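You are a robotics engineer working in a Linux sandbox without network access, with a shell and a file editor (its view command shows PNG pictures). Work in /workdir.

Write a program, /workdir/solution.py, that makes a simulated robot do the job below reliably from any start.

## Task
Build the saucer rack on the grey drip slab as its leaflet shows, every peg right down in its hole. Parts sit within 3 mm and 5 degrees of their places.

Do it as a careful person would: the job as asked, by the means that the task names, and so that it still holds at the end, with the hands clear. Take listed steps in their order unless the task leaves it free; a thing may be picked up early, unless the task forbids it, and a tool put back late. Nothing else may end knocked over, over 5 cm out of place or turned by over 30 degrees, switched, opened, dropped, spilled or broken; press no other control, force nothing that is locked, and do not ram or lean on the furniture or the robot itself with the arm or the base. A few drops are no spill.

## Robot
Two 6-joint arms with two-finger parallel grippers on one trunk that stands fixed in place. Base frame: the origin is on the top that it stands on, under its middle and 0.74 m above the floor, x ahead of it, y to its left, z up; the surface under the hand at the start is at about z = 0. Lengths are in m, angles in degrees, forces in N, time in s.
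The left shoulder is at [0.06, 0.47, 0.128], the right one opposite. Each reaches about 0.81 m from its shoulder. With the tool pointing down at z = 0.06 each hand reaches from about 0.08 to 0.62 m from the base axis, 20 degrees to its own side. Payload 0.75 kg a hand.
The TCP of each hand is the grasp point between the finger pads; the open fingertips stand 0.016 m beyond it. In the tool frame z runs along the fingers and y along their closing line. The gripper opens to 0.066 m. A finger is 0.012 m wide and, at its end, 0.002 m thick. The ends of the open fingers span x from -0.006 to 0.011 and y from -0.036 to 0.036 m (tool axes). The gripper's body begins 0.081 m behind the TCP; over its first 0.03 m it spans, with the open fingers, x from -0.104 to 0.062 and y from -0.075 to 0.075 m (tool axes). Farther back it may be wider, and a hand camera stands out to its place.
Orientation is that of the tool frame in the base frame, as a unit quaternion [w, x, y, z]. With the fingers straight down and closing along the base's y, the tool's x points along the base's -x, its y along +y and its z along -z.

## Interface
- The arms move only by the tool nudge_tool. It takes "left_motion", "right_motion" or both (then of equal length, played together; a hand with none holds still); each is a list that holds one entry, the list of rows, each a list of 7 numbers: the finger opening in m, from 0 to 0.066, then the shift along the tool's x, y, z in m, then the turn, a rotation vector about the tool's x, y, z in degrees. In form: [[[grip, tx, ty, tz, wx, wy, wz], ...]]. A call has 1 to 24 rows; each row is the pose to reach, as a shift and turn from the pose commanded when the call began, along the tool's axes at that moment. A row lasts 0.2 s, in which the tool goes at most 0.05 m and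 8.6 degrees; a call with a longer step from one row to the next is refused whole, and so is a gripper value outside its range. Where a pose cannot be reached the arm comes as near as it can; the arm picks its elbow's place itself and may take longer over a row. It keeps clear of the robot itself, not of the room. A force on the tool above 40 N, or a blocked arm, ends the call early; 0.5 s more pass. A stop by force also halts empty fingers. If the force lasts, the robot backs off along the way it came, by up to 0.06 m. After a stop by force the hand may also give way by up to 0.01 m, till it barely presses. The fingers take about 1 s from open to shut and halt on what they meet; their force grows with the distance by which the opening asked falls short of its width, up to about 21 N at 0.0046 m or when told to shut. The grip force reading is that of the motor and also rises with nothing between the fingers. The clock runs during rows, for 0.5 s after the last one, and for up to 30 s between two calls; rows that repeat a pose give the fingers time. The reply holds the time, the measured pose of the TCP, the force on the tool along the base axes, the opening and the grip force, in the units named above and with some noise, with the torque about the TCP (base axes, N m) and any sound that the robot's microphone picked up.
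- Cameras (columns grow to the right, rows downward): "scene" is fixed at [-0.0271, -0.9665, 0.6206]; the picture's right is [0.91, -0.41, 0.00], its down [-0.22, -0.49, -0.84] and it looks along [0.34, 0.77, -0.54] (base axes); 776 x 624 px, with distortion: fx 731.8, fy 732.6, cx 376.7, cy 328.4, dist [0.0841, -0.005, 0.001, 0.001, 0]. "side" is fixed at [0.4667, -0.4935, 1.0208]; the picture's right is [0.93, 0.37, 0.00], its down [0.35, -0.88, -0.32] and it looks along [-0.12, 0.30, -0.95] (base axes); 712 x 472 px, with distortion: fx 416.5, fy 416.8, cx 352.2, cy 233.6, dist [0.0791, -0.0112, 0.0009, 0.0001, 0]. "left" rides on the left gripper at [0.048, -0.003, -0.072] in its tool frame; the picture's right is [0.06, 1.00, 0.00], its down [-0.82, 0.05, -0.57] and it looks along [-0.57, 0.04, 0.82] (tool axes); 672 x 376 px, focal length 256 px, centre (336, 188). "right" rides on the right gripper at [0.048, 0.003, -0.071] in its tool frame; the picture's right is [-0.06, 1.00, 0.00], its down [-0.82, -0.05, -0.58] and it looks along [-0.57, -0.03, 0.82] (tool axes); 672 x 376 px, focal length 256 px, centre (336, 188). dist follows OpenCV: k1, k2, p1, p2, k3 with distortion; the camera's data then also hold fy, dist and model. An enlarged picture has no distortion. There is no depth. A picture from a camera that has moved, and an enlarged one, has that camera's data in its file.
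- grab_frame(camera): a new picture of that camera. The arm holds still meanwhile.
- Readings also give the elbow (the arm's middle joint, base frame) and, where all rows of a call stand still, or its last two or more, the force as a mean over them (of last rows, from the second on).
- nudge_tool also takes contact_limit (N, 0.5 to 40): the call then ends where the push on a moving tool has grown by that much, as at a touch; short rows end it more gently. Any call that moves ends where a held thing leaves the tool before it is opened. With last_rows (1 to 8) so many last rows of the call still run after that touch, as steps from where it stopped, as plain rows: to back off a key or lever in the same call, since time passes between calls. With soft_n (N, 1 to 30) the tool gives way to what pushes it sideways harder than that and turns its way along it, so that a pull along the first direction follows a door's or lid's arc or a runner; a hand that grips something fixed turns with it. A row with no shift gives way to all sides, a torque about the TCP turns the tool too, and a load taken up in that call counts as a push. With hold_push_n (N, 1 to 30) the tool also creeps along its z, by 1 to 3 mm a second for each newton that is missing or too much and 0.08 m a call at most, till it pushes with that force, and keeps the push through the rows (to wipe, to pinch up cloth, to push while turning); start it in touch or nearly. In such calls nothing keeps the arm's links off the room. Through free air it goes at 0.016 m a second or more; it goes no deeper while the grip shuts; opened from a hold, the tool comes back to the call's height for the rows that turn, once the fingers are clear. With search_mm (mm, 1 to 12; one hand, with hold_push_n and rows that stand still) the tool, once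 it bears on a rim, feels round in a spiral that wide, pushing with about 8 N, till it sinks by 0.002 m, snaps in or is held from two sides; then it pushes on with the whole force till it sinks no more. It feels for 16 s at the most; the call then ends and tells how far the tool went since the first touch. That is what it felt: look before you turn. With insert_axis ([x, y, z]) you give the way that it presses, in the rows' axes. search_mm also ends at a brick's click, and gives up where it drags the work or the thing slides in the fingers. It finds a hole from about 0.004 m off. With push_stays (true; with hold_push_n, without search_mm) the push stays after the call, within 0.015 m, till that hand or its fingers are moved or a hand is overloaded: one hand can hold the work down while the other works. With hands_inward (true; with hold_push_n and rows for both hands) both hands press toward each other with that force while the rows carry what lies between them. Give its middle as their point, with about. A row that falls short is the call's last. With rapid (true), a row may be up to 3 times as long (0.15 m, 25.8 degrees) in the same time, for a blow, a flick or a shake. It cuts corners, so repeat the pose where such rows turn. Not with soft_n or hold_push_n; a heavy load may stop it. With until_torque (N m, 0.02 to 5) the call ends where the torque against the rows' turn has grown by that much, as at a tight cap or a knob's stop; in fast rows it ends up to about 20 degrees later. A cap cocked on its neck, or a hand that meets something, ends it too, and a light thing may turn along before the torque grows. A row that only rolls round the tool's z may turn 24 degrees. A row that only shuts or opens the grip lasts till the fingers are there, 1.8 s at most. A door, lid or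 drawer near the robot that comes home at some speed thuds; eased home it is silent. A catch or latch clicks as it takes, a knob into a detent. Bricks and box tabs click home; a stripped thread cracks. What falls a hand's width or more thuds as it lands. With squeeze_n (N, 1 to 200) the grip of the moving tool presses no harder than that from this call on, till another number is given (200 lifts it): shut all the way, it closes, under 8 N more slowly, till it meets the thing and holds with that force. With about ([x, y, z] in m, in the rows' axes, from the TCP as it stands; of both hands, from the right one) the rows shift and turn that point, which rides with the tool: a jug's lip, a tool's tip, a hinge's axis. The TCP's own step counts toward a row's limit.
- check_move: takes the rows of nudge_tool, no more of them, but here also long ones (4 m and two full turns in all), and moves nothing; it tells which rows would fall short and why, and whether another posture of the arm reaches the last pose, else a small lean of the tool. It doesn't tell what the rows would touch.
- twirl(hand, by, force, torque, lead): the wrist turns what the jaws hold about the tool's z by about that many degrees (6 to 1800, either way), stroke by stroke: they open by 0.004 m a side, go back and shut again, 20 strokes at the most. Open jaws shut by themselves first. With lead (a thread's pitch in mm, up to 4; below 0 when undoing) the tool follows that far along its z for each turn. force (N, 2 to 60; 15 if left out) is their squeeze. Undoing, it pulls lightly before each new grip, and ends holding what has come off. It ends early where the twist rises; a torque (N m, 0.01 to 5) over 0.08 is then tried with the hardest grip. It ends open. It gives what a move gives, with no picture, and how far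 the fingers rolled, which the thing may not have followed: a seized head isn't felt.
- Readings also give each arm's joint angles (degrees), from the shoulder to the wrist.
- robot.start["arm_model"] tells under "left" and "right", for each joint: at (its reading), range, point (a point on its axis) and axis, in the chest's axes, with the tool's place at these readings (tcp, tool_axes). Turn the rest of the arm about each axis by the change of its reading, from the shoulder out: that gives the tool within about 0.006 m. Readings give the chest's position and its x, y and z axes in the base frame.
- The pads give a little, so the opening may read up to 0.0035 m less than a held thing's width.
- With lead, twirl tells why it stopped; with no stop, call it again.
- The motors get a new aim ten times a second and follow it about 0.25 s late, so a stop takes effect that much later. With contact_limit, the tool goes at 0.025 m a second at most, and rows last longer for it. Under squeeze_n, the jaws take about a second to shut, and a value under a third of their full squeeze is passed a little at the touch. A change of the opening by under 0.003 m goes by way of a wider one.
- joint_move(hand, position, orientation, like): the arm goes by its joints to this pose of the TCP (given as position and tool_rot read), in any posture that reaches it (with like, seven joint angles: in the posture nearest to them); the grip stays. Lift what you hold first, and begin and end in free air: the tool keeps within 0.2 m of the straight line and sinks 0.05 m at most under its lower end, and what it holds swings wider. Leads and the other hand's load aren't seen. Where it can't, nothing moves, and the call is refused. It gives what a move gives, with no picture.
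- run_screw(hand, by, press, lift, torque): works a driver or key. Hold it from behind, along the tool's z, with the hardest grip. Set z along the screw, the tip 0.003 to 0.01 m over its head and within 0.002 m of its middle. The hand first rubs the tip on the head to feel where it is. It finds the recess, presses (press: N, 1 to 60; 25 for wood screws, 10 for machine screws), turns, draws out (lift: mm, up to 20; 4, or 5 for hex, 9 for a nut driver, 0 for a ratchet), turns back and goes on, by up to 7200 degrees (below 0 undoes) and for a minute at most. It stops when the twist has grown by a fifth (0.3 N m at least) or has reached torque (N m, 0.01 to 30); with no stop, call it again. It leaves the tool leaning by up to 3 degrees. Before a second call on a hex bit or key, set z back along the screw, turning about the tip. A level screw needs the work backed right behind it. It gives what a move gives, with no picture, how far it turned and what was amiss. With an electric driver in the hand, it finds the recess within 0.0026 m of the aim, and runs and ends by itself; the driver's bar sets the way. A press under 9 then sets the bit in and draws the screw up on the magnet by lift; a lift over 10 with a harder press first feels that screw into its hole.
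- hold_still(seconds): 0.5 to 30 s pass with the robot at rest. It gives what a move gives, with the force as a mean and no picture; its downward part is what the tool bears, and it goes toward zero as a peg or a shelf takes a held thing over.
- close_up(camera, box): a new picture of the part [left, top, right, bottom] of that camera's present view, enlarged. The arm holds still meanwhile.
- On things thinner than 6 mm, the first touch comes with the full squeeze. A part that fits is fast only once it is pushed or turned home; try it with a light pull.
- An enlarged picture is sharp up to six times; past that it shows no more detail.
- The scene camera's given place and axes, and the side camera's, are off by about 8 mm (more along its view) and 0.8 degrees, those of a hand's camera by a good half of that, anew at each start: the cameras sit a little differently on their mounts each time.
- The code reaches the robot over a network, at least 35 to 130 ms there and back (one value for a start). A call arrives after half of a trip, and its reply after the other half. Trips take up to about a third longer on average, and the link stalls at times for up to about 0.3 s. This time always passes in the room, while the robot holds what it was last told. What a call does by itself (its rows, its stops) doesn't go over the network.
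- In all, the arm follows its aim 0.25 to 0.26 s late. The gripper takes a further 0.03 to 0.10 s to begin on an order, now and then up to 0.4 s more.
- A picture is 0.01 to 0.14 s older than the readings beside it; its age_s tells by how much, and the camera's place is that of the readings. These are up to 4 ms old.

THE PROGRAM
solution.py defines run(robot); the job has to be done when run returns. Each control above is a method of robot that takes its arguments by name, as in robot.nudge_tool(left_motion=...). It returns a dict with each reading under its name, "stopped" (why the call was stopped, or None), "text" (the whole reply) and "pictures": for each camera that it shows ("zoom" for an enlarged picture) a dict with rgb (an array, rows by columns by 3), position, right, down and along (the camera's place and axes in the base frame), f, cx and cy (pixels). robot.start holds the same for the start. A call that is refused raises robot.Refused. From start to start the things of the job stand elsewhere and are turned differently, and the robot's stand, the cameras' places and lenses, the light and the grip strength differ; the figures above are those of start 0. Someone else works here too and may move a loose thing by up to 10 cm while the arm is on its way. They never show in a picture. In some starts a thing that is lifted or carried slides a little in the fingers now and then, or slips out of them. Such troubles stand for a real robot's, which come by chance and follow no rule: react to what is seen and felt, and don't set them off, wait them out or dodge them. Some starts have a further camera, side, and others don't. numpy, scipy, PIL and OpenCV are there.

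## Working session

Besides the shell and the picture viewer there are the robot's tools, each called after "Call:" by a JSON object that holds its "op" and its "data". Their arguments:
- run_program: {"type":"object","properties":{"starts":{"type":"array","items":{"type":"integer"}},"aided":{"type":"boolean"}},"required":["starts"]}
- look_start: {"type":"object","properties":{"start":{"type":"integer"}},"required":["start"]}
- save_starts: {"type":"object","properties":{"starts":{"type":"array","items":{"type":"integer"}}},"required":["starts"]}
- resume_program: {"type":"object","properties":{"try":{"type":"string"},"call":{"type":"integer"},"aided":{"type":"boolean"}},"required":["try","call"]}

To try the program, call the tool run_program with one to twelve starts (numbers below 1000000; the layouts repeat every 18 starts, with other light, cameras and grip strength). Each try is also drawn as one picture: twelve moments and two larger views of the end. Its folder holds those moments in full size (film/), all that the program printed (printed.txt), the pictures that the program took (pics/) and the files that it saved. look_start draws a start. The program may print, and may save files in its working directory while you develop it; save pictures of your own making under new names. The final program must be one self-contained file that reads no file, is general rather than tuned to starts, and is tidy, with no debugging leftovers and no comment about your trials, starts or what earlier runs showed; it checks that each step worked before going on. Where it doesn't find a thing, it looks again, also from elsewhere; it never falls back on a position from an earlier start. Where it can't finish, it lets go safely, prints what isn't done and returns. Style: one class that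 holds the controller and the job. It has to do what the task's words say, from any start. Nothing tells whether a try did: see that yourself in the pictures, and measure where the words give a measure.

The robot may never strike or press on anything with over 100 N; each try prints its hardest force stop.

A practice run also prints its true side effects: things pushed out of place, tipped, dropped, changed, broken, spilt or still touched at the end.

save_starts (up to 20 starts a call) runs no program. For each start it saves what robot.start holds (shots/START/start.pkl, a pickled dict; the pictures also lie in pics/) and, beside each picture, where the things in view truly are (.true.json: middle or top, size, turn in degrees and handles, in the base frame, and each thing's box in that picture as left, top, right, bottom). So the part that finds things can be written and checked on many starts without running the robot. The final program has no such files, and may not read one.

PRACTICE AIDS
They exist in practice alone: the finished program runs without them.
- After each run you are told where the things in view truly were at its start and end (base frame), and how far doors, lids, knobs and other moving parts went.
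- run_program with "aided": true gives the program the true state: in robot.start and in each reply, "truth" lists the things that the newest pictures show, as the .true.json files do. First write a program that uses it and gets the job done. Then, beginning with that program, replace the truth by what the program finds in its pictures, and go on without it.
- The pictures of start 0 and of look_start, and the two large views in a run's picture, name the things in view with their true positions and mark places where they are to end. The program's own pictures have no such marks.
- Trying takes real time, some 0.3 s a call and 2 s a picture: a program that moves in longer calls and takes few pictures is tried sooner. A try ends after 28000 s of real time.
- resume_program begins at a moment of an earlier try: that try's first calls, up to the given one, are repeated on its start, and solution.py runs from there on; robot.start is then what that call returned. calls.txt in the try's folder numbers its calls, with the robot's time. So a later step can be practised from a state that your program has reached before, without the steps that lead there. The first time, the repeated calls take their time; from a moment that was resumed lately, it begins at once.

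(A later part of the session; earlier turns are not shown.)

Call:
{"op": "run_program", "data": {"starts": [67,68,70,71,79,83], "aided": true}}

```text
start 67: the program ran to its end; ended at 1167 s after 651 calls; force stops 0; side effects: none; picture: runs/012_start67/film.png
truly, at the start (base frame, m): peg rail middle [0.112, -0.16, 0.009], turned -51.0 degrees; peg rail middle [0.407, -0.253, 0.009], turned 80.0 degrees; tall peg middle [0.431, 0.078, 0.062], turned 79.0 degrees; tall peg middle [0.466, 0.027, 0.062], turned 79.0 degrees; short peg middle [0.301, 0.103, 0.041], turned 79.0 degrees; short peg middle [0.379, 0.043, 0.041], turned 79.0 degrees; short peg middle [0.293, 0.06, 0.041], turned 79.0 degrees; short peg middle [0.388, 0.087, 0.041], turned 79.0 degrees; short peg middle [0.423, 0.035, 0.041], turned 79.0 degrees; short peg middle [0.474, 0.07, 0.041], turned 79.0 degrees; tall peg middle [0.344, 0.095, 0.062], turned 79.0 degrees; tall peg middle [0.336, 0.052, 0.062], turned 79.0 degrees; handle bar middle [0.361, -0.465, 0.006], turned 155.0 degrees; handle bar middle [0.46, -0.461, 0.006], turned -113.0 degrees; teaspoon holder middle [0.117, -0.322, 0.04], turned 143.0 degrees; peg holder middle [0.383, 0.065, 0.011], turned -101.0 degrees
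truly, at the end (base frame, m): peg rail middle [0.242, -0.164, 0.021], turned -90.0 degrees; peg rail middle [0.321, -0.163, 0.021], turned 90.0 degrees; tall peg middle [0.436, 0.044, 0.061], turned 85.0 degrees; tall peg middle [0.478, -0.001, 0.061], turned 87.0 degrees; short peg middle [0.321, -0.203, 0.047], turned 30.0 degrees; short peg middle [0.321, -0.163, 0.047], turned 27.0 degrees; short peg middle [0.321, -0.124, 0.047], turned 45.0 degrees; short peg middle [0.241, -0.124, 0.047], turned -15.0 degrees; short peg middle [0.365, -0.06, 0.011], turned 67.0 degrees; short peg middle [0.242, -0.165, 0.047], turned -135.0 degrees; tall peg middle [0.364, 0.03, 0.061], turned 72.0 degrees; tall peg middle [0.346, 0.004, 0.061], turned 85.0 degrees; handle bar middle [0.361, -0.465, 0.006], turned 155.0 degrees; handle bar middle [0.46, -0.461, 0.006], turned -113.0 degrees; teaspoon holder middle [0.117, -0.322, 0.04], turned 143.0 degrees; gas ring middle [0.346, 0.46, 0.042], turned -90.0 degrees
Not in place: short peg, tall peg, tall peg, tall peg, tall peg, bar, bar, cup.

start 68: the program ran to its end; ended at 981 s after 618 calls; force stops 0; side effects: none; picture: runs/012_start68/film.png
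truly, at the start (base frame, m): peg rail middle [0.387, -0.239, 0.009], turned -97.0 degrees; peg rail middle [0.456, -0.181, 0.009], turned -86.0 degrees; tall peg middle [0.318, 0.057, 0.062], turned 63.0 degrees; tall peg middle [0.337, -0.002, 0.062], turned 63.0 degrees; short peg middle [0.201, 0.118, 0.041], turned 63.0 degrees; short peg middle [0.259, 0.039, 0.041], turned 63.0 degrees; short peg middle [0.181, 0.079, 0.041], turned 63.0 degrees; short peg middle [0.279, 0.078, 0.041], turned 63.0 degrees; short peg middle [0.298, 0.018, 0.041], turned 63.0 degrees; short peg middle [0.357, 0.037, 0.041], turned 63.0 degrees; tall peg middle [0.24, 0.098, 0.062], turned 63.0 degrees; tall peg middle [0.22, 0.059, 0.062], turned 63.0 degrees; handle bar middle [0.386, -0.407, 0.006], turned -169.0 degrees; handle bar middle [0.522, -0.476, 0.006], turned 145.0 degrees; teaspoon holder middle [0.269, -0.488, 0.04], turned 39.0 degrees; peg holder middle [0.269, 0.058, 0.011], turned -117.0 degrees
truly, at the end (base frame, m): peg rail middle [0.322, -0.164, 0.021], turned -90.0 degrees; peg rail middle [0.24, -0.164, 0.021], turned -90.0 degrees; tall peg middle [0.241, -0.084, 0.068], turned 0.0 degrees; tall peg middle [0.322, -0.243, 0.068], turned -16.0 degrees; short peg middle [0.241, -0.204, 0.047], turned 30.0 degrees; short peg middle [0.322, -0.164, 0.047], turned -60.0 degrees; short peg middle [0.322, -0.124, 0.047], turned -60.0 degrees; short peg middle [0.241, -0.164, 0.047], turned -135.0 degrees; short peg middle [0.321, -0.204, 0.047], turned 0.0 degrees; short peg middle [0.241, -0.124, 0.047], turned 0.0 degrees; tall peg middle [0.24, -0.243, 0.068], turned -15.0 degrees; tall peg middle [0.321, -0.084, 0.068], turned -15.0 degrees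; handle bar middle [0.281, -0.084, 0.118], turned 180.0 degrees; handle bar middle [0.281, -0.243, 0.118], turned -180.0 degrees; teaspoon holder middle [0.28, -0.317, 0.052], turned 100.0 degrees; gas ring middle [0.346, 0.46, 0.042], turned -90.0 degrees
The rack is built.

start 70: the program ran to its end; ended at 355 s after 183 calls; force stops 0; side effects: none; picture: runs/012_start70/film.png
truly, at the start (base frame, m): peg rail middle [0.413, -0.382, 0.009], turned -95.0 degrees; peg rail middle [0.472, -0.232, 0.009], turned 94.0 degrees; tall peg middle [0.399, 0.024, 0.062], turned 85.0 degrees; tall peg middle [0.439, -0.024, 0.062], turned 85.0 degrees; short peg middle [0.267, 0.036, 0.041], turned 85.0 degrees; short peg middle [0.351, -0.016, 0.041], turned 85.0 degrees; short peg middle [0.263, -0.008, 0.041], turned 85.0 degrees; short peg middle [0.355, 0.028, 0.041], turned 85.0 degrees; short peg middle [0.395, -0.02, 0.041], turned 85.0 degrees; short peg middle [0.443, 0.02, 0.041], turned 85.0 degrees; tall peg middle [0.311, 0.032, 0.062], turned 85.0 degrees; tall peg middle [0.307, -0.012, 0.062], turned 85.0 degrees; handle bar middle [0.139, -0.292, 0.006], turned 74.0 degrees; handle bar middle [0.39, -0.555, 0.006], turned 13.0 degrees; teaspoon holder middle [0.273, -0.498, 0.04], turned 156.0 degrees; gas ring middle [0.346, 0.41, 0.042], turned -90.0 degrees
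truly, at the end (base frame, m): peg rail middle [0.321, -0.214, 0.021], turned -90.0 degrees; peg rail middle [0.361, -0.219, 0.009], turned 87.0 degrees; tall peg middle [0.399, 0.024, 0.062], turned 85.0 degrees; tall peg middle [0.439, -0.024, 0.062], turned 85.0 degrees; short peg middle [0.267, 0.036, 0.041], turned 85.0 degrees; short peg middle [0.351, -0.016, 0.041], turned 85.0 degrees; short peg middle [0.263, -0.008, 0.041], turned 85.0 degrees; short peg middle [0.355, 0.028, 0.041], turned 85.0 degrees; short peg middle [0.395, -0.02, 0.041], turned 85.0 degrees; short peg middle [0.443, 0.02, 0.041], turned 85.0 degrees; tall peg middle [0.311, 0.032, 0.062], turned 85.0 degrees; tall peg middle [0.307, -0.012, 0.062], turned 85.0 degrees; handle bar middle [0.139, -0.292, 0.006], turned 74.0 degrees; handle bar middle [0.39, -0.555, 0.006], turned 13.0 degrees; teaspoon holder middle [0.273, -0.498, 0.04], turned 156.0 degrees; gas ring middle [0.346, 0.41, 0.042], turned -90.0 degrees
Not in place: rail, short peg, short peg, short peg, short peg, short peg, short peg, tall peg, tall peg, tall peg, tall peg, bar, bar, cup.

start 71: the program ran to its end; ended at 869 s after 539 calls; force stops 0; side effects: none; picture: runs/012_start71/film.png
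truly, at the start (base frame, m): peg rail middle [0.393, -0.261, 0.009], turned -96.0 degrees; peg rail middle [0.467, -0.266, 0.009], turned -104.0 degrees; tall peg middle [0.25, -0.026, 0.062], turned 103.0 degrees; tall peg middle [0.303, -0.059, 0.062], turned 103.0 degrees; short peg middle [0.121, -0.056, 0.041], turned 103.0 degrees; short peg middle [0.217, -0.079, 0.041], turned 103.0 degrees; short peg middle [0.131, -0.099, 0.041], turned 103.0 degrees; short peg middle [0.207, -0.036, 0.041], turned 103.0 degrees; short peg middle [0.26, -0.069, 0.041], turned 103.0 degrees; short peg middle [0.293, -0.016, 0.041], turned 103.0 degrees; tall peg middle [0.164, -0.046, 0.062], turned 103.0 degrees; tall peg middle [0.174, -0.089, 0.062], turned 103.0 degrees; handle bar middle [0.432, -0.438, 0.006], turned -24.0 degrees; handle bar middle [0.262, -0.512, 0.006], turned 13.0 degrees; teaspoon holder middle [0.55, -0.583, 0.04], turned 171.0 degrees; gas ring middle [0.346, 0.36, 0.042], turned -90.0 degrees
truly, at the end (base frame, m): peg rail middle [0.241, -0.264, 0.021], turned -90.0 degrees; peg rail middle [0.321, -0.263, 0.021], turned -90.0 degrees; tall peg middle [0.265, -0.328, 0.017], turned -10.0 degrees; tall peg middle [0.321, -0.344, 0.068], turned 45.0 degrees; short peg middle [0.241, -0.304, 0.047], turned 105.0 degrees; short peg middle [0.321, -0.223, 0.047], turned 61.0 degrees; short peg middle [0.32, -0.304, 0.047], turned 60.0 degrees; short peg middle [0.321, -0.264, 0.047], turned 60.0 degrees; short peg middle [0.241, -0.263, 0.047], turned 16.0 degrees; short peg middle [0.242, -0.224, 0.047], turned 0.0 degrees; tall peg middle [0.242, -0.184, 0.068], turned 30.0 degrees; tall peg middle [0.321, -0.183, 0.068], turned 29.0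 degrees; handle bar middle [0.432, -0.438, 0.006], turned -24.0 degrees; handle bar middle [0.262, -0.512, 0.006], turned 13.0 degrees; teaspoon holder middle [0.55, -0.583, 0.04], turned 171.0 degrees; drip slab middle [0.281, -0.3, 0.013], turned -90.0 degrees
Not in place: tall peg, bar, bar, cup.

start 79: the program ran to its end; ended at 647 s after 396 calls; force stops 0; side effects: none; picture: runs/012_start79/film.png
truly, at the start (base frame, m): peg rail middle [0.114, -0.207, 0.009], turned -97.0 degrees; peg rail middle [0.442, -0.064, 0.009], turned 116.0 degrees; tall peg middle [0.286, 0.08, 0.062], turned 97.0 degrees; tall peg middle [0.335, 0.042, 0.062], turned 97.0 degrees; short peg middle [0.155, 0.064, 0.041], turned 97.0 degrees; short peg middle [0.248, 0.031, 0.041], turned 97.0 degrees; short peg middle [0.16, 0.02, 0.041], turned 97.0 degrees; short peg middle [0.242, 0.075, 0.041], turned 97.0 degrees; short peg middle [0.291, 0.037, 0.041], turned 97.0 degrees; short peg middle [0.329, 0.086, 0.041], turned 97.0 degrees; tall peg middle [0.199, 0.069, 0.062], turned 97.0 degrees; tall peg middle [0.204, 0.026, 0.062], turned 97.0 degrees; handle bar middle [0.405, -0.439, 0.006], turned 163.0 degrees; handle bar middle [0.586, -0.374, 0.006], turned -97.0 degrees; teaspoon holder middle [0.211, -0.447, 0.04], turned -38.0 degrees; gas ring middle [0.346, 0.46, 0.042], turned -90.0 degrees
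truly, at the end (base frame, m): peg rail middle [0.32, -0.165, 0.021], turned -90.0 degrees; peg rail middle [0.242, -0.163, 0.021], turned 90.0 degrees; tall peg middle [0.286, 0.079, 0.062], turned 98.0 degrees; tall peg middle [0.335, 0.041, 0.062], turned 98.0 degrees; short peg middle [0.321, -0.205, 0.047], turned 61.0 degrees; short peg middle [0.321, -0.125, 0.047], turned 60.0 degrees; short peg middle [0.32, -0.165, 0.047], turned 60.0 degrees; short peg middle [0.242, -0.163, 0.047], turned 90.0 degrees; short peg middle [0.241, -0.124, 0.047], turned 45.0 degrees; short peg middle [0.288, -0.16, 0.017], turned -149.0 degrees; tall peg middle [0.199, 0.067, 0.062], turned 97.0 degrees; tall peg middle [0.204, 0.024, 0.062], turned 97.0 degrees; handle bar middle [0.405, -0.439, 0.006], turned 163.0 degrees; handle bar middle [0.586, -0.374, 0.006], turned -97.0 degrees; teaspoon holder middle [0.211, -0.447, 0.04], turned -38.0 degrees; gas ring middle [0.346, 0.46, 0.042], turned -90.0 degrees
Not in place: short peg, tall peg, tall peg, tall peg, tall peg, bar, bar, cup.

start 83: the program ran to its end; ended at 747 s after 387 calls; force stops 0; side effects: none; picture: runs/012_start83/film.png
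truly, at the start (base frame, m): peg rail middle [0.4, -0.142, 0.009], turned 85.0 degrees; peg rail middle [0.455, -0.2, 0.009], turned 90.0 degrees; tall peg middle [0.355, 0.092, 0.062], turned 75.0 degrees; tall peg middle [0.387, 0.038, 0.062], turned 75.0 degrees; short peg middle [0.227, 0.125, 0.041], turned 75.0 degrees; short peg middle [0.302, 0.06, 0.041], turned 75.0 degrees; short peg middle [0.216, 0.083, 0.041], turned 75.0 degrees; short peg middle [0.313, 0.103, 0.041], turned 75.0 degrees; short peg middle [0.344, 0.049, 0.041], turned 75.0 degrees; short peg middle [0.398, 0.081, 0.041], turned 75.0 degrees; tall peg middle [0.27, 0.114, 0.062], turned 75.0 degrees; tall peg middle [0.259, 0.071, 0.062], turned 75.0 degrees; handle bar middle [0.423, -0.44, 0.006], turned -37.0 degrees; handle bar middle [0.492, -0.254, 0.006], turned 89.0 degrees; teaspoon holder middle [0.297, -0.447, 0.04], turned 43.0 degrees; peg holder middle [0.307, 0.082, 0.011], turned -105.0 degrees
truly, at the end (base frame, m): peg rail middle [0.322, -0.164, 0.021], turned 90.0 degrees; peg rail middle [0.241, -0.163, 0.021], turned 90.0 degrees; tall peg middle [0.355, 0.091, 0.062], turned 76.0 degrees; tall peg middle [0.387, 0.037, 0.062], turned 76.0 degrees; short peg middle [0.241, -0.123, 0.047], turned 30.0 degrees; short peg middle [0.321, -0.204, 0.047], turned -45.0 degrees; short peg middle [0.322, -0.164, 0.047], turned 45.0 degrees; short peg middle [0.241, -0.164, 0.047], turned 15.0 degrees; short peg middle [0.322, -0.124, 0.047], turned 45.0 degrees; short peg middle [0.297, -0.098, 0.017], turned 170.0 degrees; tall peg middle [0.269, 0.112, 0.062], turned 76.0 degrees; tall peg middle [0.259, 0.069, 0.062], turned 76.0 degrees; handle bar middle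 [0.423, -0.44, 0.006], turned -37.0 degrees; handle bar middle [0.492, -0.254, 0.006], turned 89.0 degrees; teaspoon holder middle [0.297, -0.447, 0.04], turned 43.0 degrees; gas ring middle [0.346, 0.46, 0.042], turned -90.0 degrees
Not in place: short peg, tall peg, tall peg, tall peg, tall peg, bar, bar, cup.
```

```bash
cd /workdir; for r in 67 68 70 71 79 83; do echo "== $r"; grep -nE "DROPS|LETTING|PRINT (Set|Giv|Not)|FORGET|NEW|try |SEARCH|RELAY|READY|PUT_ASIDE|LAY_DOWN|Traceback" runs/012_start$r/trace.txt | awk '/LETTING/{f=1} f||/DROPS/' | sed 's/  */ /g' | cut -c1-120 | head -42; done
```

```text
== 67
1: 0.0 c0 DROPS {'short peg': np.int64(1), 'tall peg': np.int64(0), 'bar': np.int64(1)}
201: 185.8 c118 LETTING GO short peg [ 0.39 -0.06 0.15]
203: 191.2 c119 PRINT Setback: the short peg has left the fingers.
206: 194.3 c121 FORGET short peg#18 [385.2 -81.2 82.7]
208: 198.2 c123 SEARCH real 255
232: 239.2 c146 try short peg 0.97 [344.9 -86.9 18.4 -34.5 97.2 28.3]
233: 239.2 c146 try short peg 0.97 [398.1 -43.6 4.4 26.8 -75.1 32.7]
234: 239.2 c146 try short peg 0.50 [557.2 -307.0 48.4 -48.1 9.9 163.8]
235: 239.2 c146 try short peg 0.50 [520.5 -296.2 106.8 165.8 -13.7 48.7]
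236: 239.2 c146 try short peg 0.61 [571.2 -332.2 61.2 71.1 57.1 -83.8]
237: 239.2 c146 try short peg 0.56 [552.3 -398.9 74.9 -91.6 -68.0 -74.2]
238: 239.2 c146 try short peg 0.67 [551.4 -402.8 44.6 -66.7 62.7 74.8]
239: 239.2 c146 try short peg 0.67 [547.2 -333.4 52.8 76.8 -72.5 68.5]
240: 239.2 c146 NEW short peg#23 in None [344.9 -86.9 18.4 -34.5 97.2 28.3]
380: 375.7 c238 RELAY real 460
390: 381.6 c239 READY_LEFT real 464
568: 538.0 c364 PRINT Setback: the short peg does not go into its place.
571: 544.4 c367 PUT_ASIDE real 667
598: 571.8 c388 FORGET holder#7 [386.9 58.3 -0.0]
602: 582.3 c392 SEARCH real 704
626: 622.8 c415 NEW holder#25 in None [402.0 14.0 0.0 0.0 0.0 177.5]
638: 622.8 c415 try tall peg 0.65 [450.9 32.6 -3.4 13.8 -11.0 -158.3]
639: 622.8 c415 try tall peg 0.34 [424.2 38.6 107.2 -166.4 -32.4 -48.3]
640: 622.8 c415 try tall peg 0.57 [356.7 -7.1 17.4 -13.1 -4.6 60.8]
641: 622.8 c415 try tall peg 0.56 [336.4 13.4 141.2 -90.0 151.9 -20.0]
642: 622.8 c415 try tall peg 0.88 [488.6 -16.9 7.2 -15.4 10.8 145.6]
643: 622.8 c415 try tall peg 0.71 [469.6 3.2 116.2 165.9 -49.4 20.0]
644: 622.8 c415 try tall peg 0.23 [612.1 -294.0 -1.4 63.9 2.2 -156.7]
645: 622.8 c415 try tall peg 0.24 [506.6 -299.7 109.4 159.8 12.1 69.1]
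646: 622.8 c415 try tall peg 0.39 [554.6 -412.8 56.7 -56.2 32.6 94.5]
647: 622.8 c415 try tall peg 0.35 [532.9 -315.3 107.9 96.0 -84.5 63.2]
648: 622.8 c415 try tall peg 0.36 [546.9 -303.2 47.2 62.4 65.7 -71.3]
649: 622.8 c415 try tall peg 0.39 [541.8 -407.8 57.1 -75.8 -68.6 -72.3]
650: 622.8 c415 NEW tall peg#26 in None [488.6 -16.9 7.2 -15.4 10.8 145.6]
651: 622.8 c415 try tall peg 0.65 [450.9 32.6 -3.4 13.8 -11.0 -158.3]
652: 622.8 c415 try tall peg 0.34 [424.2 38.6 107.2 -166.4 -32.4 -48.3]
653: 622.8 c415 try tall peg 0.57 [356.7 -7.1 17.4 -13.1 -4.6 60.8]
654: 622.8 c415 try tall peg 0.56 [336.4 13.4 141.2 -90.0 151.9 -20.0]
655: 622.8 c415 try tall peg 0.23 [612.1 -294.0 -1.4 63.9 2.2 -156.7]
656: 622.8 c415 try tall peg 0.24 [506.6 -299.7 109.4 159.8 12.1 69.1]
657: 622.8 c415 try tall peg 0.39 [554.6 -412.8 56.7 -56.2 32.6 94.5]
658: 622.8 c415 try tall peg 0.35 [532.9 -315.3 107.9 96.0 -84.5 63.2]
== 68
1: 0.0 c0 DROPS {'short peg': np.int64(4), 'tall peg': np.int64(0), 'bar': np.int64(1)}
315: 306.1 c202 LETTING GO short peg [0.28 0.04 0.15]
317: 311.4 c203 PRINT Setback: the short peg has left the fingers.
320: 314.6 c205 FORGET short peg#21 [278.1 14.8 82.9]
322: 318.4 c207 SEARCH real 414
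346: 360.8 c230 try short peg 1.00 [274.7 56.3 21.9 0.4 0.3 -98.9]
347: 360.8 c230 try short peg 1.00 [274.5 55.7 91.9 -136.5 -116.9 -0.6]
348: 360.8 c230 try short peg 0.41 [532.4 -260.1 60.1 -64.2 72.3 64.0]
349: 360.8 c230 try short peg 0.41 [540.9 -190.7 59.8 63.7 -72.8 63.9]
350: 360.8 c230 NEW short peg#23 in None [274.7 56.3 21.9 0.4 0.3 -98.9]
454: 467.0 c298 LETTING GO tall peg [ 0.34 -0.04 0.16]
456: 472.5 c299 PRINT Setback: the tall peg has left the fingers.
459: 475.6 c301 FORGET tall peg#16 [334.1 -48.8 68.5]
461: 479.5 c303 SEARCH real 573
485: 521.6 c326 try tall peg 0.83 [334.8 -28.5 0.0 -0.2 -0.2 -127.0]
486: 521.6 c326 try tall peg 0.71 [334.5 -28.4 110.2 161.0 80.3 0.3]
487: 521.6 c326 try tall peg 0.28 [525.9 -293.6 53.2 -60.0 56.3 77.1]
488: 521.6 c326 try tall peg 0.29 [537.3 -149.1 64.7 68.4 -71.2 66.9]
489: 521.6 c326 NEW tall peg#24 in None [334.8 -28.5 0.0 -0.2 -0.2 -127.0]
780: 811.5 c531 LETTING GO bar [ 0.28 -0.29 0.2 ]
782: 818.0 c532 PRINT Setback: the bar has left the fingers.
785: 821.1 c534 FORGET bar#11 [272.3 -254.9 174.1]
787: 824.3 c536 SEARCH real 981
811: 866.3 c559 NEW bar#25 in None [278.0 -328.0 0.0 0.0 0.0 5.0]
823: 866.3 c559 FORGET bar#25 [275.4 -327.3 0.0]
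824: 866.3 c559 try bar 0.89 [272.9 -325.6 20.3 -2.3 -0.1 6.3]
825: 866.3 c559 try bar 0.21 [272.1 -321.0 25.5 48.9 3.1 5.6]
826: 866.3 c559 try bar 0.36 [523.9 -239.1 60.1 51.1 28.8 93.0]
827: 866.3 c559 try bar 0.28 [533.4 -202.8 54.8 49.7 47.0 72.7]
828: 866.3 c559 NEW bar#26 in None [272.9 -325.6 20.3 -2.3 -0.1 6.3]
== 70
1: 0.0 c0 DROPS {'short peg': np.int64(4), 'tall peg': np.int64(3), 'rail': np.int64(0)}
83: 75.0 c36 LETTING GO rail [ 0.35 -0.21 0.09]
85: 80.1 c37 PRINT Setback: the rail has left the fingers.
88: 83.2 c39 FORGET rail#8 [336.1 -214.5 64.3]
90: 87.2 c41 SEARCH real 109
114: 131.2 c64 NEW rail#23 in None [364.0 -216.0 0.0 0.0 0.0 87.5]
165: 181.5 c93 RELAY real 209
166: 181.5 c93 PRINT Setback: no rail is within reach.
170: 187.8 c96 RELAY real 214
171: 187.8 c96 PRINT Setback: no rail is within reach.
174: 193.7 c99 SEARCH real 218
199: 237.3 c122 RELAY real 263
200: 237.3 c122 PRINT Setback: no rail is within reach.
204: 243.8 c124 RELAY real 267
205: 243.8 c124 PRINT Setback: no rail is within reach.
209: 247.4 c126 RELAY real 269
210: 247.4 c126 PRINT Setback: no rail is within reach.
213: 250.9 c128 SEARCH real 272
238: 291.4 c151 RELAY real 312
239: 291.4 c151 PRINT Setback: no rail is within reach.
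243: 297.9 c153 RELAY real 316
244: 297.9 c153 PRINT Setback: no rail is within reach.
248: 301.4 c155 RELAY real 319
249: 301.4 c155 PRINT Setback: no rail is within reach.
252: 305.0 c157 SEARCH real 322
277: 345.3 c180 RELAY real 361
278: 345.3 c180 PRINT Setback: no rail is within reach.
284: 355.0 c183 PRINT Not in place: rail, short peg, short peg, short peg, short peg, short peg, short peg, tall peg, ta
== 71
1: 0.0 c0 DROPS {'short peg': np.int64(4), 'tall peg': np.int64(1), 'cup': 0}
359: 353.2 c225 LETTING GO short peg [ 0.26 -0.18 0.14]
361: 358.9 c226 PRINT Setback: the short peg has left the fingers.
364: 362.1 c228 FORGET short peg#17 [251.7 -195.8 71.0]
366: 366.1 c230 SEARCH real 441
390: 408.1 c253 try short peg 0.96 [251.4 -147.4 12.7 0.2 0.3 -118.2]
391: 408.1 c253 try short peg 0.96 [251.4 -147.7 82.7 -154.2 -92.4 -0.2]
392: 408.1 c253 try short peg 0.45 [511.8 -302.7 106.7 21.3 145.2 -5.0]
393: 408.1 c253 try short peg 0.46 [549.1 -312.6 48.3 -3.8 -33.3 -16.2]
394: 408.1 c253 NEW short peg#24 in None [251.4 -147.4 12.7 0.2 0.3 -118.2]
535: 537.5 c345 LETTING GO tall peg [ 0.25 -0.28 0.2 ]
537: 543.6 c346 PRINT Setback: the tall peg has left the fingers.
540: 546.8 c348 FORGET tall peg#14 [251.8 -293.2 102.4]
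542: 550.0 c350 SEARCH real 638
566: 592.1 c373 try tall peg 0.85 [246.8 -375.6 18.9 -62.4 73.6 62.2]
567: 592.1 c373 try tall peg 0.96 [265.1 -265.4 17.5 61.6 -72.5 63.0]
568: 592.1 c373 try tall peg 0.47 [543.9 -353.9 50.9 -63.2 66.5 69.2]
569: 592.1 c373 try tall peg 0.41 [547.8 -245.4 62.0 71.9 -75.3 64.9]
570: 592.1 c373 try tall peg 0.23 [555.0 -420.6 62.2 -64.0 50.1 86.6]
571: 592.1 c373 try tall peg 0.32 [557.9 -312.3 76.2 72.3 -76.5 62.3]
572: 592.1 c373 NEW tall peg#25 in None [265.1 -265.4 17.5 61.6 -72.5 63.0]
688: 697.8 c449 RELAY real 807
689: 697.8 c449 PRINT Setback: no tall peg is within reach.
693: 704.1 c452 RELAY real 812
694: 704.1 c452 PRINT Setback: no tall peg is within reach.
697: 709.4 c455 SEARCH real 816
722: 750.9 c478 RELAY real 854
723: 750.9 c478 PRINT Setback: no tall peg is within reach.
727: 756.9 c480 RELAY real 857
728: 756.9 c480 PRINT Setback: no tall peg is within reach.
732: 760.5 c482 RELAY real 859
733: 760.5 c482 PRINT Setback: no tall peg is within reach.
736: 764.1 c484 SEARCH real 862
761: 804.9 c507 RELAY real 901
762: 804.9 c507 PRINT Setback: no tall peg is within reach.
766: 811.1 c509 RELAY real 906
767: 811.1 c509 PRINT Setback: no tall peg is within reach.
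771: 814.8 c511 RELAY real 910
772: 814.8 c511 PRINT Setback: no tall peg is within reach.
775: 818.4 c513 SEARCH real 913
800: 859.3 c536 RELAY real 961
801: 859.3 c536 PRINT Setback: no tall peg is within reach.
== 79
1: 0.0 c0 DROPS {'short peg': np.int64(5), 'tall peg': np.int64(1), 'rail': np.int64(1)}
115: 103.0 c59 LETTING GO rail [ 0.45 -0.08 0.09]
117: 107.3 c60 PRINT Setback: the rail has left the fingers.
120: 110.4 c62 FORGET rail#8 [422.9 -93.9 88.5]
122: 114.3 c64 SEARCH real 139
146: 158.3 c88 NEW rail#23 in None [462.0 -72.0 0.0 0.0 0.0 115.0]
424: 421.5 c282 LETTING GO short peg [ 0.25 -0.16 0.18]
426: 427.7 c283 PRINT Setback: the short peg has left the fingers.
429: 430.8 c285 FORGET short peg#21 [242.8 -182.4 105.1]
431: 434.1 c287 SEARCH real 505
455: 475.1 c310 try short peg 0.97 [289.2 -136.1 17.9 40.2 86.0 -52.7]
456: 475.1 c310 try short peg 0.97 [325.1 -196.2 17.5 -51.7 -76.3 -39.2]
457: 475.1 c310 try short peg 0.28 [585.5 -168.6 56.1 -64.9 43.0 89.9]
458: 475.1 c310 try short peg 0.30 [565.5 -105.7 80.8 96.7 -75.7 72.3]
459: 475.1 c310 try short peg 0.66 [589.4 -189.2 44.4 70.1 59.4 -79.0]
460: 475.1 c310 try short peg 0.66 [578.6 -257.8 53.3 -81.4 -70.3 -72.2]
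461: 475.1 c310 NEW short peg#24 in None [325.1 -196.2 17.5 -51.7 -76.3 -39.2]
474: 475.1 c310 RELAY real 546
475: 475.1 c310 PRINT Setback: no short peg is within reach.
478: 487.6 c312 SEARCH real 552
503: 527.0 c335 RELAY real 588
504: 527.0 c335 PRINT Setback: no short peg is within reach.
508: 534.2 c337 RELAY real 594
509: 534.2 c337 PRINT Setback: no short peg is within reach.
513: 538.5 c339 RELAY real 598
514: 538.5 c339 PRINT Setback: no short peg is within reach.
517: 542.6 c341 SEARCH real 600
542: 582.1 c364 RELAY real 635
543: 582.1 c364 PRINT Setback: no short peg is within reach.
547: 589.0 c366 RELAY real 639
548: 589.0 c366 PRINT Setback: no short peg is within reach.
552: 593.2 c368 RELAY real 643
553: 593.2 c368 PRINT Setback: no short peg is within reach.
556: 597.4 c370 SEARCH real 646
581: 636.8 c393 RELAY real 682
582: 636.8 c393 PRINT Setback: no short peg is within reach.
588: 647.0 c396 PRINT Not in place: short peg, tall peg, tall peg, tall peg, tall peg, bar, bar, cup.
== 83
1: 0.0 c0 DROPS {'short peg': np.int64(4), 'tall peg': np.int64(0), 'rail': np.int64(1)}
112: 104.1 c56 LETTING GO rail [ 0.45 -0.19 0.09]
114: 108.6 c57 PRINT Setback: the rail has left the fingers.
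117: 111.7 c59 FORGET rail#9 [414.1 -174.3 65.6]
119: 115.9 c61 SEARCH real 150
143: 160.0 c84 NEW rail#23 in None [464.0 -198.0 0.0 0.0 0.0 90.0]
369: 377.3 c237 LETTING GO short peg [ 0.3 -0.08 0.16]
371: 383.8 c238 PRINT Setback: the short peg has left the fingers.
374: 386.9 c240 FORGET short peg#17 [283.2 -104.5 77.0]
376: 390.9 c242 SEARCH real 464
400: 432.7 c265 try short peg 0.56 [307.8 -82.0 8.5 46.5 38.1 -94.8]
401: 432.7 c265 try short peg 0.56 [296.1 -137.1 54.9 -110.0 -87.3 -50.0]
402: 432.7 c265 try short peg 0.41 [550.8 -377.1 91.1 -60.7 86.6 53.6]
403: 432.7 c265 try short peg 0.42 [569.5 -310.4 80.5 51.5 -66.3 58.7]
404: 432.7 c265 try short peg 0.44 [567.8 -212.3 66.3 67.6 73.3 -64.3]
405: 432.7 c265 try short peg 0.45 [573.6 -282.0 63.4 -63.2 -70.3 -66.8]
406: 432.7 c265 try short peg 0.46 [580.8 -172.5 59.3 84.7 12.0 -157.5]
407: 432.7 c265 try short peg 0.46 [522.6 -181.5 97.3 -151.4 -1.4 -81.6]
408: 432.7 c265 NEW short peg#24 in None [307.8 -82.0 8.5 46.5 38.1 -94.8]
463: 485.9 c297 RELAY real 561
516: 485.9 c297 PRINT Setback: no short peg is within reach.
520: 510.5 c300 RELAY real 594
573: 510.5 c300 PRINT Setback: no short peg is within reach.
576: 534.5 c303 SEARCH real 627
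601: 576.1 c326 RELAY real 663
654: 576.1 c326 PRINT Setback: no short peg is within reach.
658: 600.2 c328 RELAY real 693
711: 600.2 c328 PRINT Setback: no short peg is within reach.
715: 621.5 c330 RELAY real 724
768: 621.5 c330 PRINT Setback: no short peg is within reach.
771: 642.1 c332 SEARCH real 752
796: 682.5 c355 RELAY real 786
797: 682.5 c355 PRINT Setback: no short peg is within reach.
801: 688.9 c357 RELAY real 790
802: 688.9 c357 PRINT Setback: no short peg is within reach.
806: 693.1 c359 RELAY real 793
807: 693.1 c359 PRINT Setback: no short peg is within reach.
810: 697.2 c361 SEARCH real 797
835: 737.7 c384 RELAY real 834
836: 737.7 c384 PRINT Setback: no short peg is within reach.
842: 747.2 c387 PRINT Not in place: short peg, tall peg, tall peg, tall peg, tall peg, bar, bar, cup.
```

```bash
cd /workdir && sed -n 378,470p runs/012_start67/trace.txt | grep -v "look[0-9]*  $" | cut -c8-170
```

```text
c238    plan right short peg#17 slab#5 6.27
c238    plan right short peg#23 slab#5 inf
c238  RELAY real 460
c238    plan left short peg#17 holder#7 0.88
c238    plan right short peg#17 slab#5 0.87
c238    plan left short peg#17 holder#7 0.71
c238    plan right short peg#17 slab#5 2.16
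c238    plan left short peg#17 holder#7 0.71
c238    plan right short peg#17 slab#5 0.70
c238    plan left short peg#17 holder#7 0.60
c238    plan right short peg#17 slab#5 0.91
c239      travel right [300.0 -399.4 270.0] err [1.0 -0.0 0.4] gap 21.6
c239  READY_LEFT real 464
c240      grip 0.066 gap 66.0 0.0
c241      travel left [240.0 100.0 270.0] err [0.7 -0.7 -10.8] gap 66.0
c244      travel left [200.0 60.0 250.0] err [-0.4 0.5 0.4] gap 66.0
c246      travel left [360.0 100.0 250.0] err [1.2 0.5 -3.4] gap 66.0
c248      travel left [300.0 100.0 220.0] err [0.1 -1.4 0.3] gap 66.0
c249      look95  slab#5 0.61/64 d[0.6 3.8 -1.3]; holder#7 0.66/53 d[-0.5 -0.5 2.9]; rail#8 0.94/72 d[-0.1 -3.0 0.2]; rail#9 0.96/91 d[-1.0 -3.0 -2.9]; cup#10 0.88
c249      look95  tall peg#15 0.40/58 d[0.5 -0.2 0.1]
c249      look96  slab#5 0.63/35 d[-1.3 1.6 -2.2]; holder#7 1.00/39 d[-0.5 -1.5 -0.1]; rail#8 0.94/85 d[1.4 -1.6 -1.9]; rail#9 1.00/51 d[1.1 -1.5 -2.0]; bar#11 0.5
c249      look97  slab#5 0.63/59 d[-3.5 -1.1 0.8]; holder#7 0.77/48 d[1.8 -3.0 -0.5]; rail#8 0.96/72 d[3.5 1.0 0.5]; rail#9 0.83/98 d[3.6 1.0 0.8]; cup#10 0.84/61 
c249      look98  slab#5 0.48/33 d[-4.3 1.4 -3.4]; holder#7 1.00/53 d[0.9 -4.5 -0.8]; rail#8 0.99/82 d[4.4 -1.3 -3.1]; rail#9 0.98/60 d[4.0 -1.3 -3.0]; tall peg#13
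c249  PICK left short peg#17 [477.7 62.0 6.0] pitch 10 [0.0 0.0 56.0] yaw 180 real 482
c250      grip 0.022 gap 22.4 0.0
c251      travel left [477.7 62.0 118.1] err [-0.6 -0.3 -6.5] gap 22.4
c252      look99  tall peg#13 0.49/99 d[0.4 -1.5 -0.3]
c253      go z103 err [-0.6 0.2 -2.9] [0.2 0.3 0.2] F [6.4 -7.2 0.3] gap 22.4
c254      look100  tall peg#13 0.49/90 d[0.1 -0.1 0.1]
c255      go z73 err [0.3 -1.4 4.3] [-0.2 -0.1 -0.0] F [0.2 -0.2 1.8] gap 22.4
c256      go z73 err [-0.2 -0.9 -0.7] [-0.2 -0.0 -0.1] F [3.7 -4.2 2.0] gap 22.4
c257      grip 0.0 gap 8.4 32.9
c258      go z107 err [-1.3 0.8 -2.6] [-0.0 0.1 0.1] F [0.3 0.8 -3.0] gap 8.4
c259      look101  HELD 1.00/74 d[-0.0 -0.7 0.3 -0.5 0.3 -0.0] sd[0.4 0.3 0.6 0.2 0.3 0.7]; tall peg#13 0.47/92 d[0.2 0.2 0.2]
c259       slip gain 0.0 [0.0 -0.0 0.0 0.0 0.0 0.0] 
c260      look102 zoom HELD 1.00/238 d[0.0 0.0 0.1 0.0 -0.1 0.0] sd[0.3 0.3 0.4 0.1 0.2 0.7]; tall peg#13 0.38/218 d[0.0 -0.0 0.0]
c260  PLACE left short peg holder#7 [382.3 36.6 6.0]
c261      travel left [381.7 36.8 123.0] err [0.7 0.2 7.8] gap 8.4
c262      look103  HELD 0.33/76 d[-0.3 0.4 0.4 0.3 0.2 0.0] sd[0.5 0.3 0.5 0.2 0.4 0.7]; slab#5 0.14/21 d[0.1 0.7 -0.1]; holder#7 0.00/35 d[-0.3 -0.1 0.0]; tall pe
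c262      look103  HELD 0.57/76 d[-4.7 0.7 0.1 0.9 4.9 0.1] sd[0.4 0.3 0.6 0.2 0.5 1.0]; slab#5 0.14/21 d[-0.0 -0.0 0.0]; holder#7 0.00/35 d[-0.0 0.0 -0.0]; tall p
c262       slip gain 13.3 [-0.0 -0.0 -24.0 0.0 -14.0 0.0] JUMP
c262      look103  HELD 0.20/56 d[0.1 -0.0 -0.0 0.0 0.0 0.0] sd[1.5 0.5 1.6 0.5 1.6 1.1]; slab#5 0.14/21 d[-0.0 -0.0 -0.0]; holder#7 0.00/35 d[-0.0 0.0 -0.0]; tall
c263      look104 zoom HELD 0.57/225 d[0.0 -0.1 -0.1 -0.2 -0.1 -0.0] sd[0.4 0.3 0.6 0.1 0.4 1.0]; holder#7 0.00/67 d[0.1 -0.1 -0.0]; tall peg#13 0.00/16 d[0.1 -0.1
c264      go z104 err [5.0 5.4 0.7] [-0.2 -0.4 0.5] F [3.3 -3.8 3.1] gap 8.4
c265      look105  HELD 0.99/77 d[0.0 -0.1 -0.1 -0.0 -0.1 -0.0] sd[0.4 0.3 0.6 0.1 0.3 1.0]; holder#7 0.03/35 d[-0.2 0.2 0.1]; tall peg#13 0.00/53 d[-0.2 0.2 0.1];
c265       slip gain 0.0 [-0.0 -0.0 0.0 0.0 0.0 0.0] 
c266      look106 zoom HELD 1.00/226 d[-0.1 -0.0 0.2 -0.1 -0.1 -0.0] sd[0.3 0.3 0.5 0.1 0.2 1.0]; holder#7 0.00/83 d[0.0 -0.2 0.1]; tall peg#14 0.00/72 d[0.0 -0.2 
c267      go z91 err [0.3 2.6 1.8] [0.0 -0.4 0.1] F [0.5 2.7 2.9] gap 8.4
c268      go z91 err [-0.3 -3.1 3.1] [0.0 -0.1 0.0] F [-2.7 6.7 1.1] gap 8.4
c269      go z91 err [-1.7 -1.5 -1.0] [0.3 0.0 -0.4] F [3.0 -5.2 0.1] gap 8.4
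c270      go z91 err [-1.2 -0.9 -2.1] [0.2 0.2 -0.2] F [2.8 -6.1 0.3] gap 8.4
c271      PUSH z82 err [1.8 -1.6 6.0] [-0.4 -0.6 -0.1] F [0.1 -0.8 10.0] gap 8.4
c272      look107  HELD 0.94/16 d[-0.1 0.0 0.4 0.0 0.1 -0.0] sd[0.5 0.3 0.5 0.2 0.5 1.0]; slab#5 0.38/16 d[0.1 0.0 -0.1]; holder#7 0.00/39 d[-0.1 0.0 -0.1]; tall p
c272       slip gain 0.0 [0.0 -0.0 0.0 0.0 0.0 0.0] 
c273      look108 zoom HELD 1.00/53 d[-0.2 0.0 0.2 0.0 0.0 -0.0] sd[0.5 0.3 0.4 0.1 0.5 1.0]; holder#7 0.03/75 d[0.2 -0.1 -0.1]; tall peg#13 0.00/15 d[0.1 -0.1 -0.
c273    insert False [0.0 0.0] feet [2.2 -2.1 16.8]
c273  PRINT The short peg has not gone in; trying again.
c274      go z124 err [-0.6 -0.4 -1.7] [-0.1 0.2 -0.3] F [0.1 -1.0 -2.1] gap 8.4
c275      look109  HELD 0.85/79 d[-2.6 -0.1 -0.1 -0.0 2.6 -0.0] sd[0.3 0.3 0.4 0.1 0.3 1.0]; holder#7 0.00/38 d[0.0 0.2 0.0]; tall peg#13 0.00/46 d[0.0 0.3 0.1]; t
c275       slip gain 0.5 [0.0 -0.0 -1.0 0.0 0.0 0.0] 
c276      look110 zoom HELD 0.75/217 d[-0.1 -0.0 -0.1 -0.0 0.2 -0.0] sd[0.3 0.3 0.4 0.1 0.2 1.0]; holder#7 0.03/72 d[0.2 -0.1 -0.1]; tall peg#14 0.00/112 d[0.2 -0.
c277      travel left [382.4 38.4 122.2] err [0.1 -0.3 0.6] gap 8.4
c278      look111  HELD 0.78/79 d[-0.1 -0.1 -0.1 -0.1 0.2 -0.0] sd[0.4 0.2 0.5 0.1 0.3 1.0]; holder#7 0.02/48 d[0.9 0.7 0.1]; cup#10 1.00/16 d[-1.5 -0.2 -0.1]; tal
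c278       slip gain 0.2 [-0.0 -0.0 1.0 0.0 0.0 0.0] 
c279      look112 zoom HELD 0.84/216 d[-0.3 -0.0 0.3 -0.1 0.4 -0.0] sd[0.3 0.2 0.4 0.1 0.2 1.0]; holder#7 0.00/68 d[0.1 -0.2 -0.1]; tall peg#15 0.00/221 d[0.1 -0.2
c280      go z103 err [0.4 0.0 -2.1] [-0.1 0.0 -0.2] F [0.6 -1.1 1.0] gap 8.4
c281      look113  HELD 0.87/78 d[-0.2 -0.0 0.3 -0.1 0.2 -0.0] sd[0.4 0.2 0.5 0.1 0.3 1.0]; holder#7 0.00/56 d[-0.1 0.1 0.0]; rail#8 0.29/21 d[-0.2 -0.3 0.1]; tall
c281       slip gain 0.0 [-0.0 -0.0 0.0 0.0 0.0 0.0] 
c282      look114 zoom HELD 0.79/214 d[0.1 0.0 -0.2 0.0 -0.0 0.0] sd[0.3 0.2 0.4 0.1 0.2 1.0]; holder#7 0.00/86 d[-0.1 0.3 0.2]; tall peg#15 0.00/182 d[-0.1 0.3 0.
c283      go z90 err [-0.0 0.9 0.3] [0.0 -0.2 0.4] F [1.7 0.1 2.9] gap 8.4
c284      go z90 err [-0.2 -0.9 0.3] [-0.1 0.1 -0.4] F [-4.4 4.1 -0.5] gap 8.4
c285      go z90 err [-0.1 -0.8 0.5] [-0.2 -0.0 -0.2] F [5.6 -5.2 0.2] gap 8.4
c286      go z90 err [-0.7 0.2 0.3] [0.1 0.2 0.2] F [0.5 -1.4 0.7] gap 8.4
c287      PUSH z81 err [0.7 -1.3 6.6] [-0.3 -0.3 0.2] F [1.2 -0.8 9.1] gap 8.4
c288      look115  HELD 0.59/79 d[-0.1 -0.4 0.0 -0.3 0.0 -0.1] sd[0.5 0.2 0.6 0.2 0.5 1.0]; holder#7 0.02/62 d[-0.0 -0.1 -0.2]; rail#8 0.00/30 d[0.1 -0.0 -0.4]; ta
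c288      look115  HELD 0.58/78 d[-0.3 -0.3 0.0 -0.4 0.1 -0.1] sd[1.5 0.3 0.9 0.2 1.5 1.3]; holder#7 0.02/62 d[0.0 -0.0 -0.1]; rail#8 0.00/30 d[0.0 -0.0 -0.1]; tal
c288       slip gain 0.0 [-0.0 -0.0 0.0 0.0 0.0 0.0] 
c289      look116 zoom HELD 0.42/215 d[-0.2 -0.2 0.1 -0.2 0.1 -0.0] sd[0.5 0.2 0.5 0.1 0.4 1.0]; holder#7 0.01/88 d[-0.0 0.0 0.0]; tall peg#15 0.00/159 d[0.0 0.0 0
c289    insert False [-0.8 0.8] feet [-0.2 -0.6 17.0]
c289  PRINT The short peg has not gone in; trying again.
c290      go z124 err [-0.7 -0.2 -1.7] [0.3 0.4 -0.4] F [0.6 1.3 -3.5] gap 8.4
c291      look117  HELD 0.83/78 d[-0.8 0.3 0.3 0.2 0.9 0.0] sd[0.4 0.2 0.5 0.1 0.3 1.0]; holder#7 0.02/47 d[0.3 0.3 0.0]; tall peg#13 0.00/106 d[0.3 0.4 -0.0]; tal
c291       slip gain 1.7 [-0.0 -0.0 0.0 -0.0 -1.0 0.0] 
c292      look118 zoom HELD 0.80/211 d[0.1 0.0 -0.2 0.0 0.0 0.0] sd[0.3 0.2 0.4 0.1 0.2 1.0]; holder#7 0.00/63 d[0.3 -0.0 -0.1]; tall peg#15 0.00/214 d[0.3 -0.0 -0
c293      travel left [382.2 39.0 121.6] err [-2.9 -2.2 2.9] gap 8.4
c294      look119  HELD 1.00/74 d[0.5 0.1 -0.7 0.1 -0.4 -0.0] sd[0.3 0.2 0.4 0.1 0.3 1.1]; slab#5 0.09/22 d[0.3 -0.0 0.2]; holder#7 0.02/48 d[-0.0 0.3 0.0]; tall p
c294       slip gain 0.0 [-0.0 -0.0 0.0 0.0 0.0 0.0] 
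c295      look120 zoom HELD 1.00/202 d[0.0 0.0 0.0 0.0 -0.2 0.0] sd[0.3 0.2 0.4 0.1 0.2 1.1]; slab#5 0.00/28 d[-0.0 -0.0 0.0]; holder#7 0.00/59 d[0.0 -0.0 -0.0]; r
c296      go z103 err [-0.4 0.8 -0.8] [-0.1 0.4 0.3] F [-0.2 -0.2 1.8] gap 8.4
c297      look121  HELD 1.00/78 d[0.0 0.0 -0.0 0.0 -0.0 0.0] sd[0.3 0.2 0.4 0.1 0.3 1.1]; slab#5 0.05/20 d[-0.2 -0.1 -0.2]; holder#7 0.00/56 d[0.1 -0.2 0.0]; tall 
c297       slip gain 0.0 [-0.0 -0.0 0.0 0.0 0.0 0.0] 
c298      look122 zoom HELD 1.00/215 d[-0.1 0.0 0.1 0.0 -0.0 0.0] sd[0.3 0.2 0.4 0.1 0.2 1.1]; slab#5 0.00/21 d[-0.0 0.0 0.0]; holder#7 0.01/81 d[-0.0 -0.0 0.0]; t
c299      go z90 err [0.1 0.0 -0.4] [0.2 -0.1 0.2] F [0.7 -0.5 1.8] gap 8.4
```

```bash
cd /workdir && (cd dev; for r in 67 70 71 79 83; do OMP_NUM_THREADS=1 python3 replay.py core012 012_start$r > /tmp/r$r.txt 2>&1; done &) ; sed -n 470,602p runs/012_start67/trace.txt | grep -E "insert|PLACE|PICK|PUSH|JUMP|PRINT|FORGET" | cut -c8-170
```

```text
c300      PUSH z81 err [1.2 -2.3 6.6] [-0.5 -0.6 0.0] F [0.0 0.2 7.4] gap 8.4
c302    insert False [-0.3 0.7] feet [1.4 -1.8 16.8]
c302  PRINT The short peg has not gone in; trying again.
c315      PUSH z81 err [1.4 -1.2 6.5] [-0.6 -0.7 0.1] F [-0.1 -0.4 7.2] gap 8.4
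c317    insert False [-1.6 0.8] feet [0.5 -0.7 16.4]
c317  PRINT The short peg has not gone in; trying again.
c331      PUSH z81 err [0.8 -2.9 6.6] [-0.9 -0.2 0.3] F [1.0 -2.3 10.6] gap 8.4
c333    insert False [0.1 0.7] feet [0.5 -2.2 16.8]
c333  PRINT The short peg has not gone in; trying again.
c345      PUSH z81 err [0.6 -0.5 6.4] [-0.4 -0.3 -0.2] F [2.6 -6.8 7.5] gap 8.4
c347    insert False [-0.2 -0.1] feet [0.7 -1.1 16.5]
c347  PRINT The short peg has not gone in; trying again.
c359      PUSH z81 err [0.2 -0.8 6.4] [-0.6 -0.1 -0.1] F [3.0 -6.1 5.7] gap 8.4
c361    insert False [-0.4 1.3] feet [-0.3 -0.3 16.6]
c361  PRINT The short peg has not gone in; trying again.
c364  PRINT Setback: the short peg does not go into its place.
c367  PLACE left short peg holder#7 [477.4 62.4 6.0]
c379      PUSH z81 err [-0.3 0.2 1.2] [-0.0 -0.2 -0.2] F [0.1 -0.8 1.8] gap 8.4
c382      PUSH z68 err [0.7 -0.2 1.0] [0.1 -0.4 0.1] F [0.1 -1.0 1.5] gap 8.4
c384    insert True [0.0 0.0] feet [1.0 0.1 -1.9]
c385      PUSH z71 err [0.2 -1.7 3.5] [0.0 -0.1 -0.3] F [-1.2 0.7 -1.7] gap 8.4
c388    FORGET holder#7 [386.9 58.3 -0.0]
```

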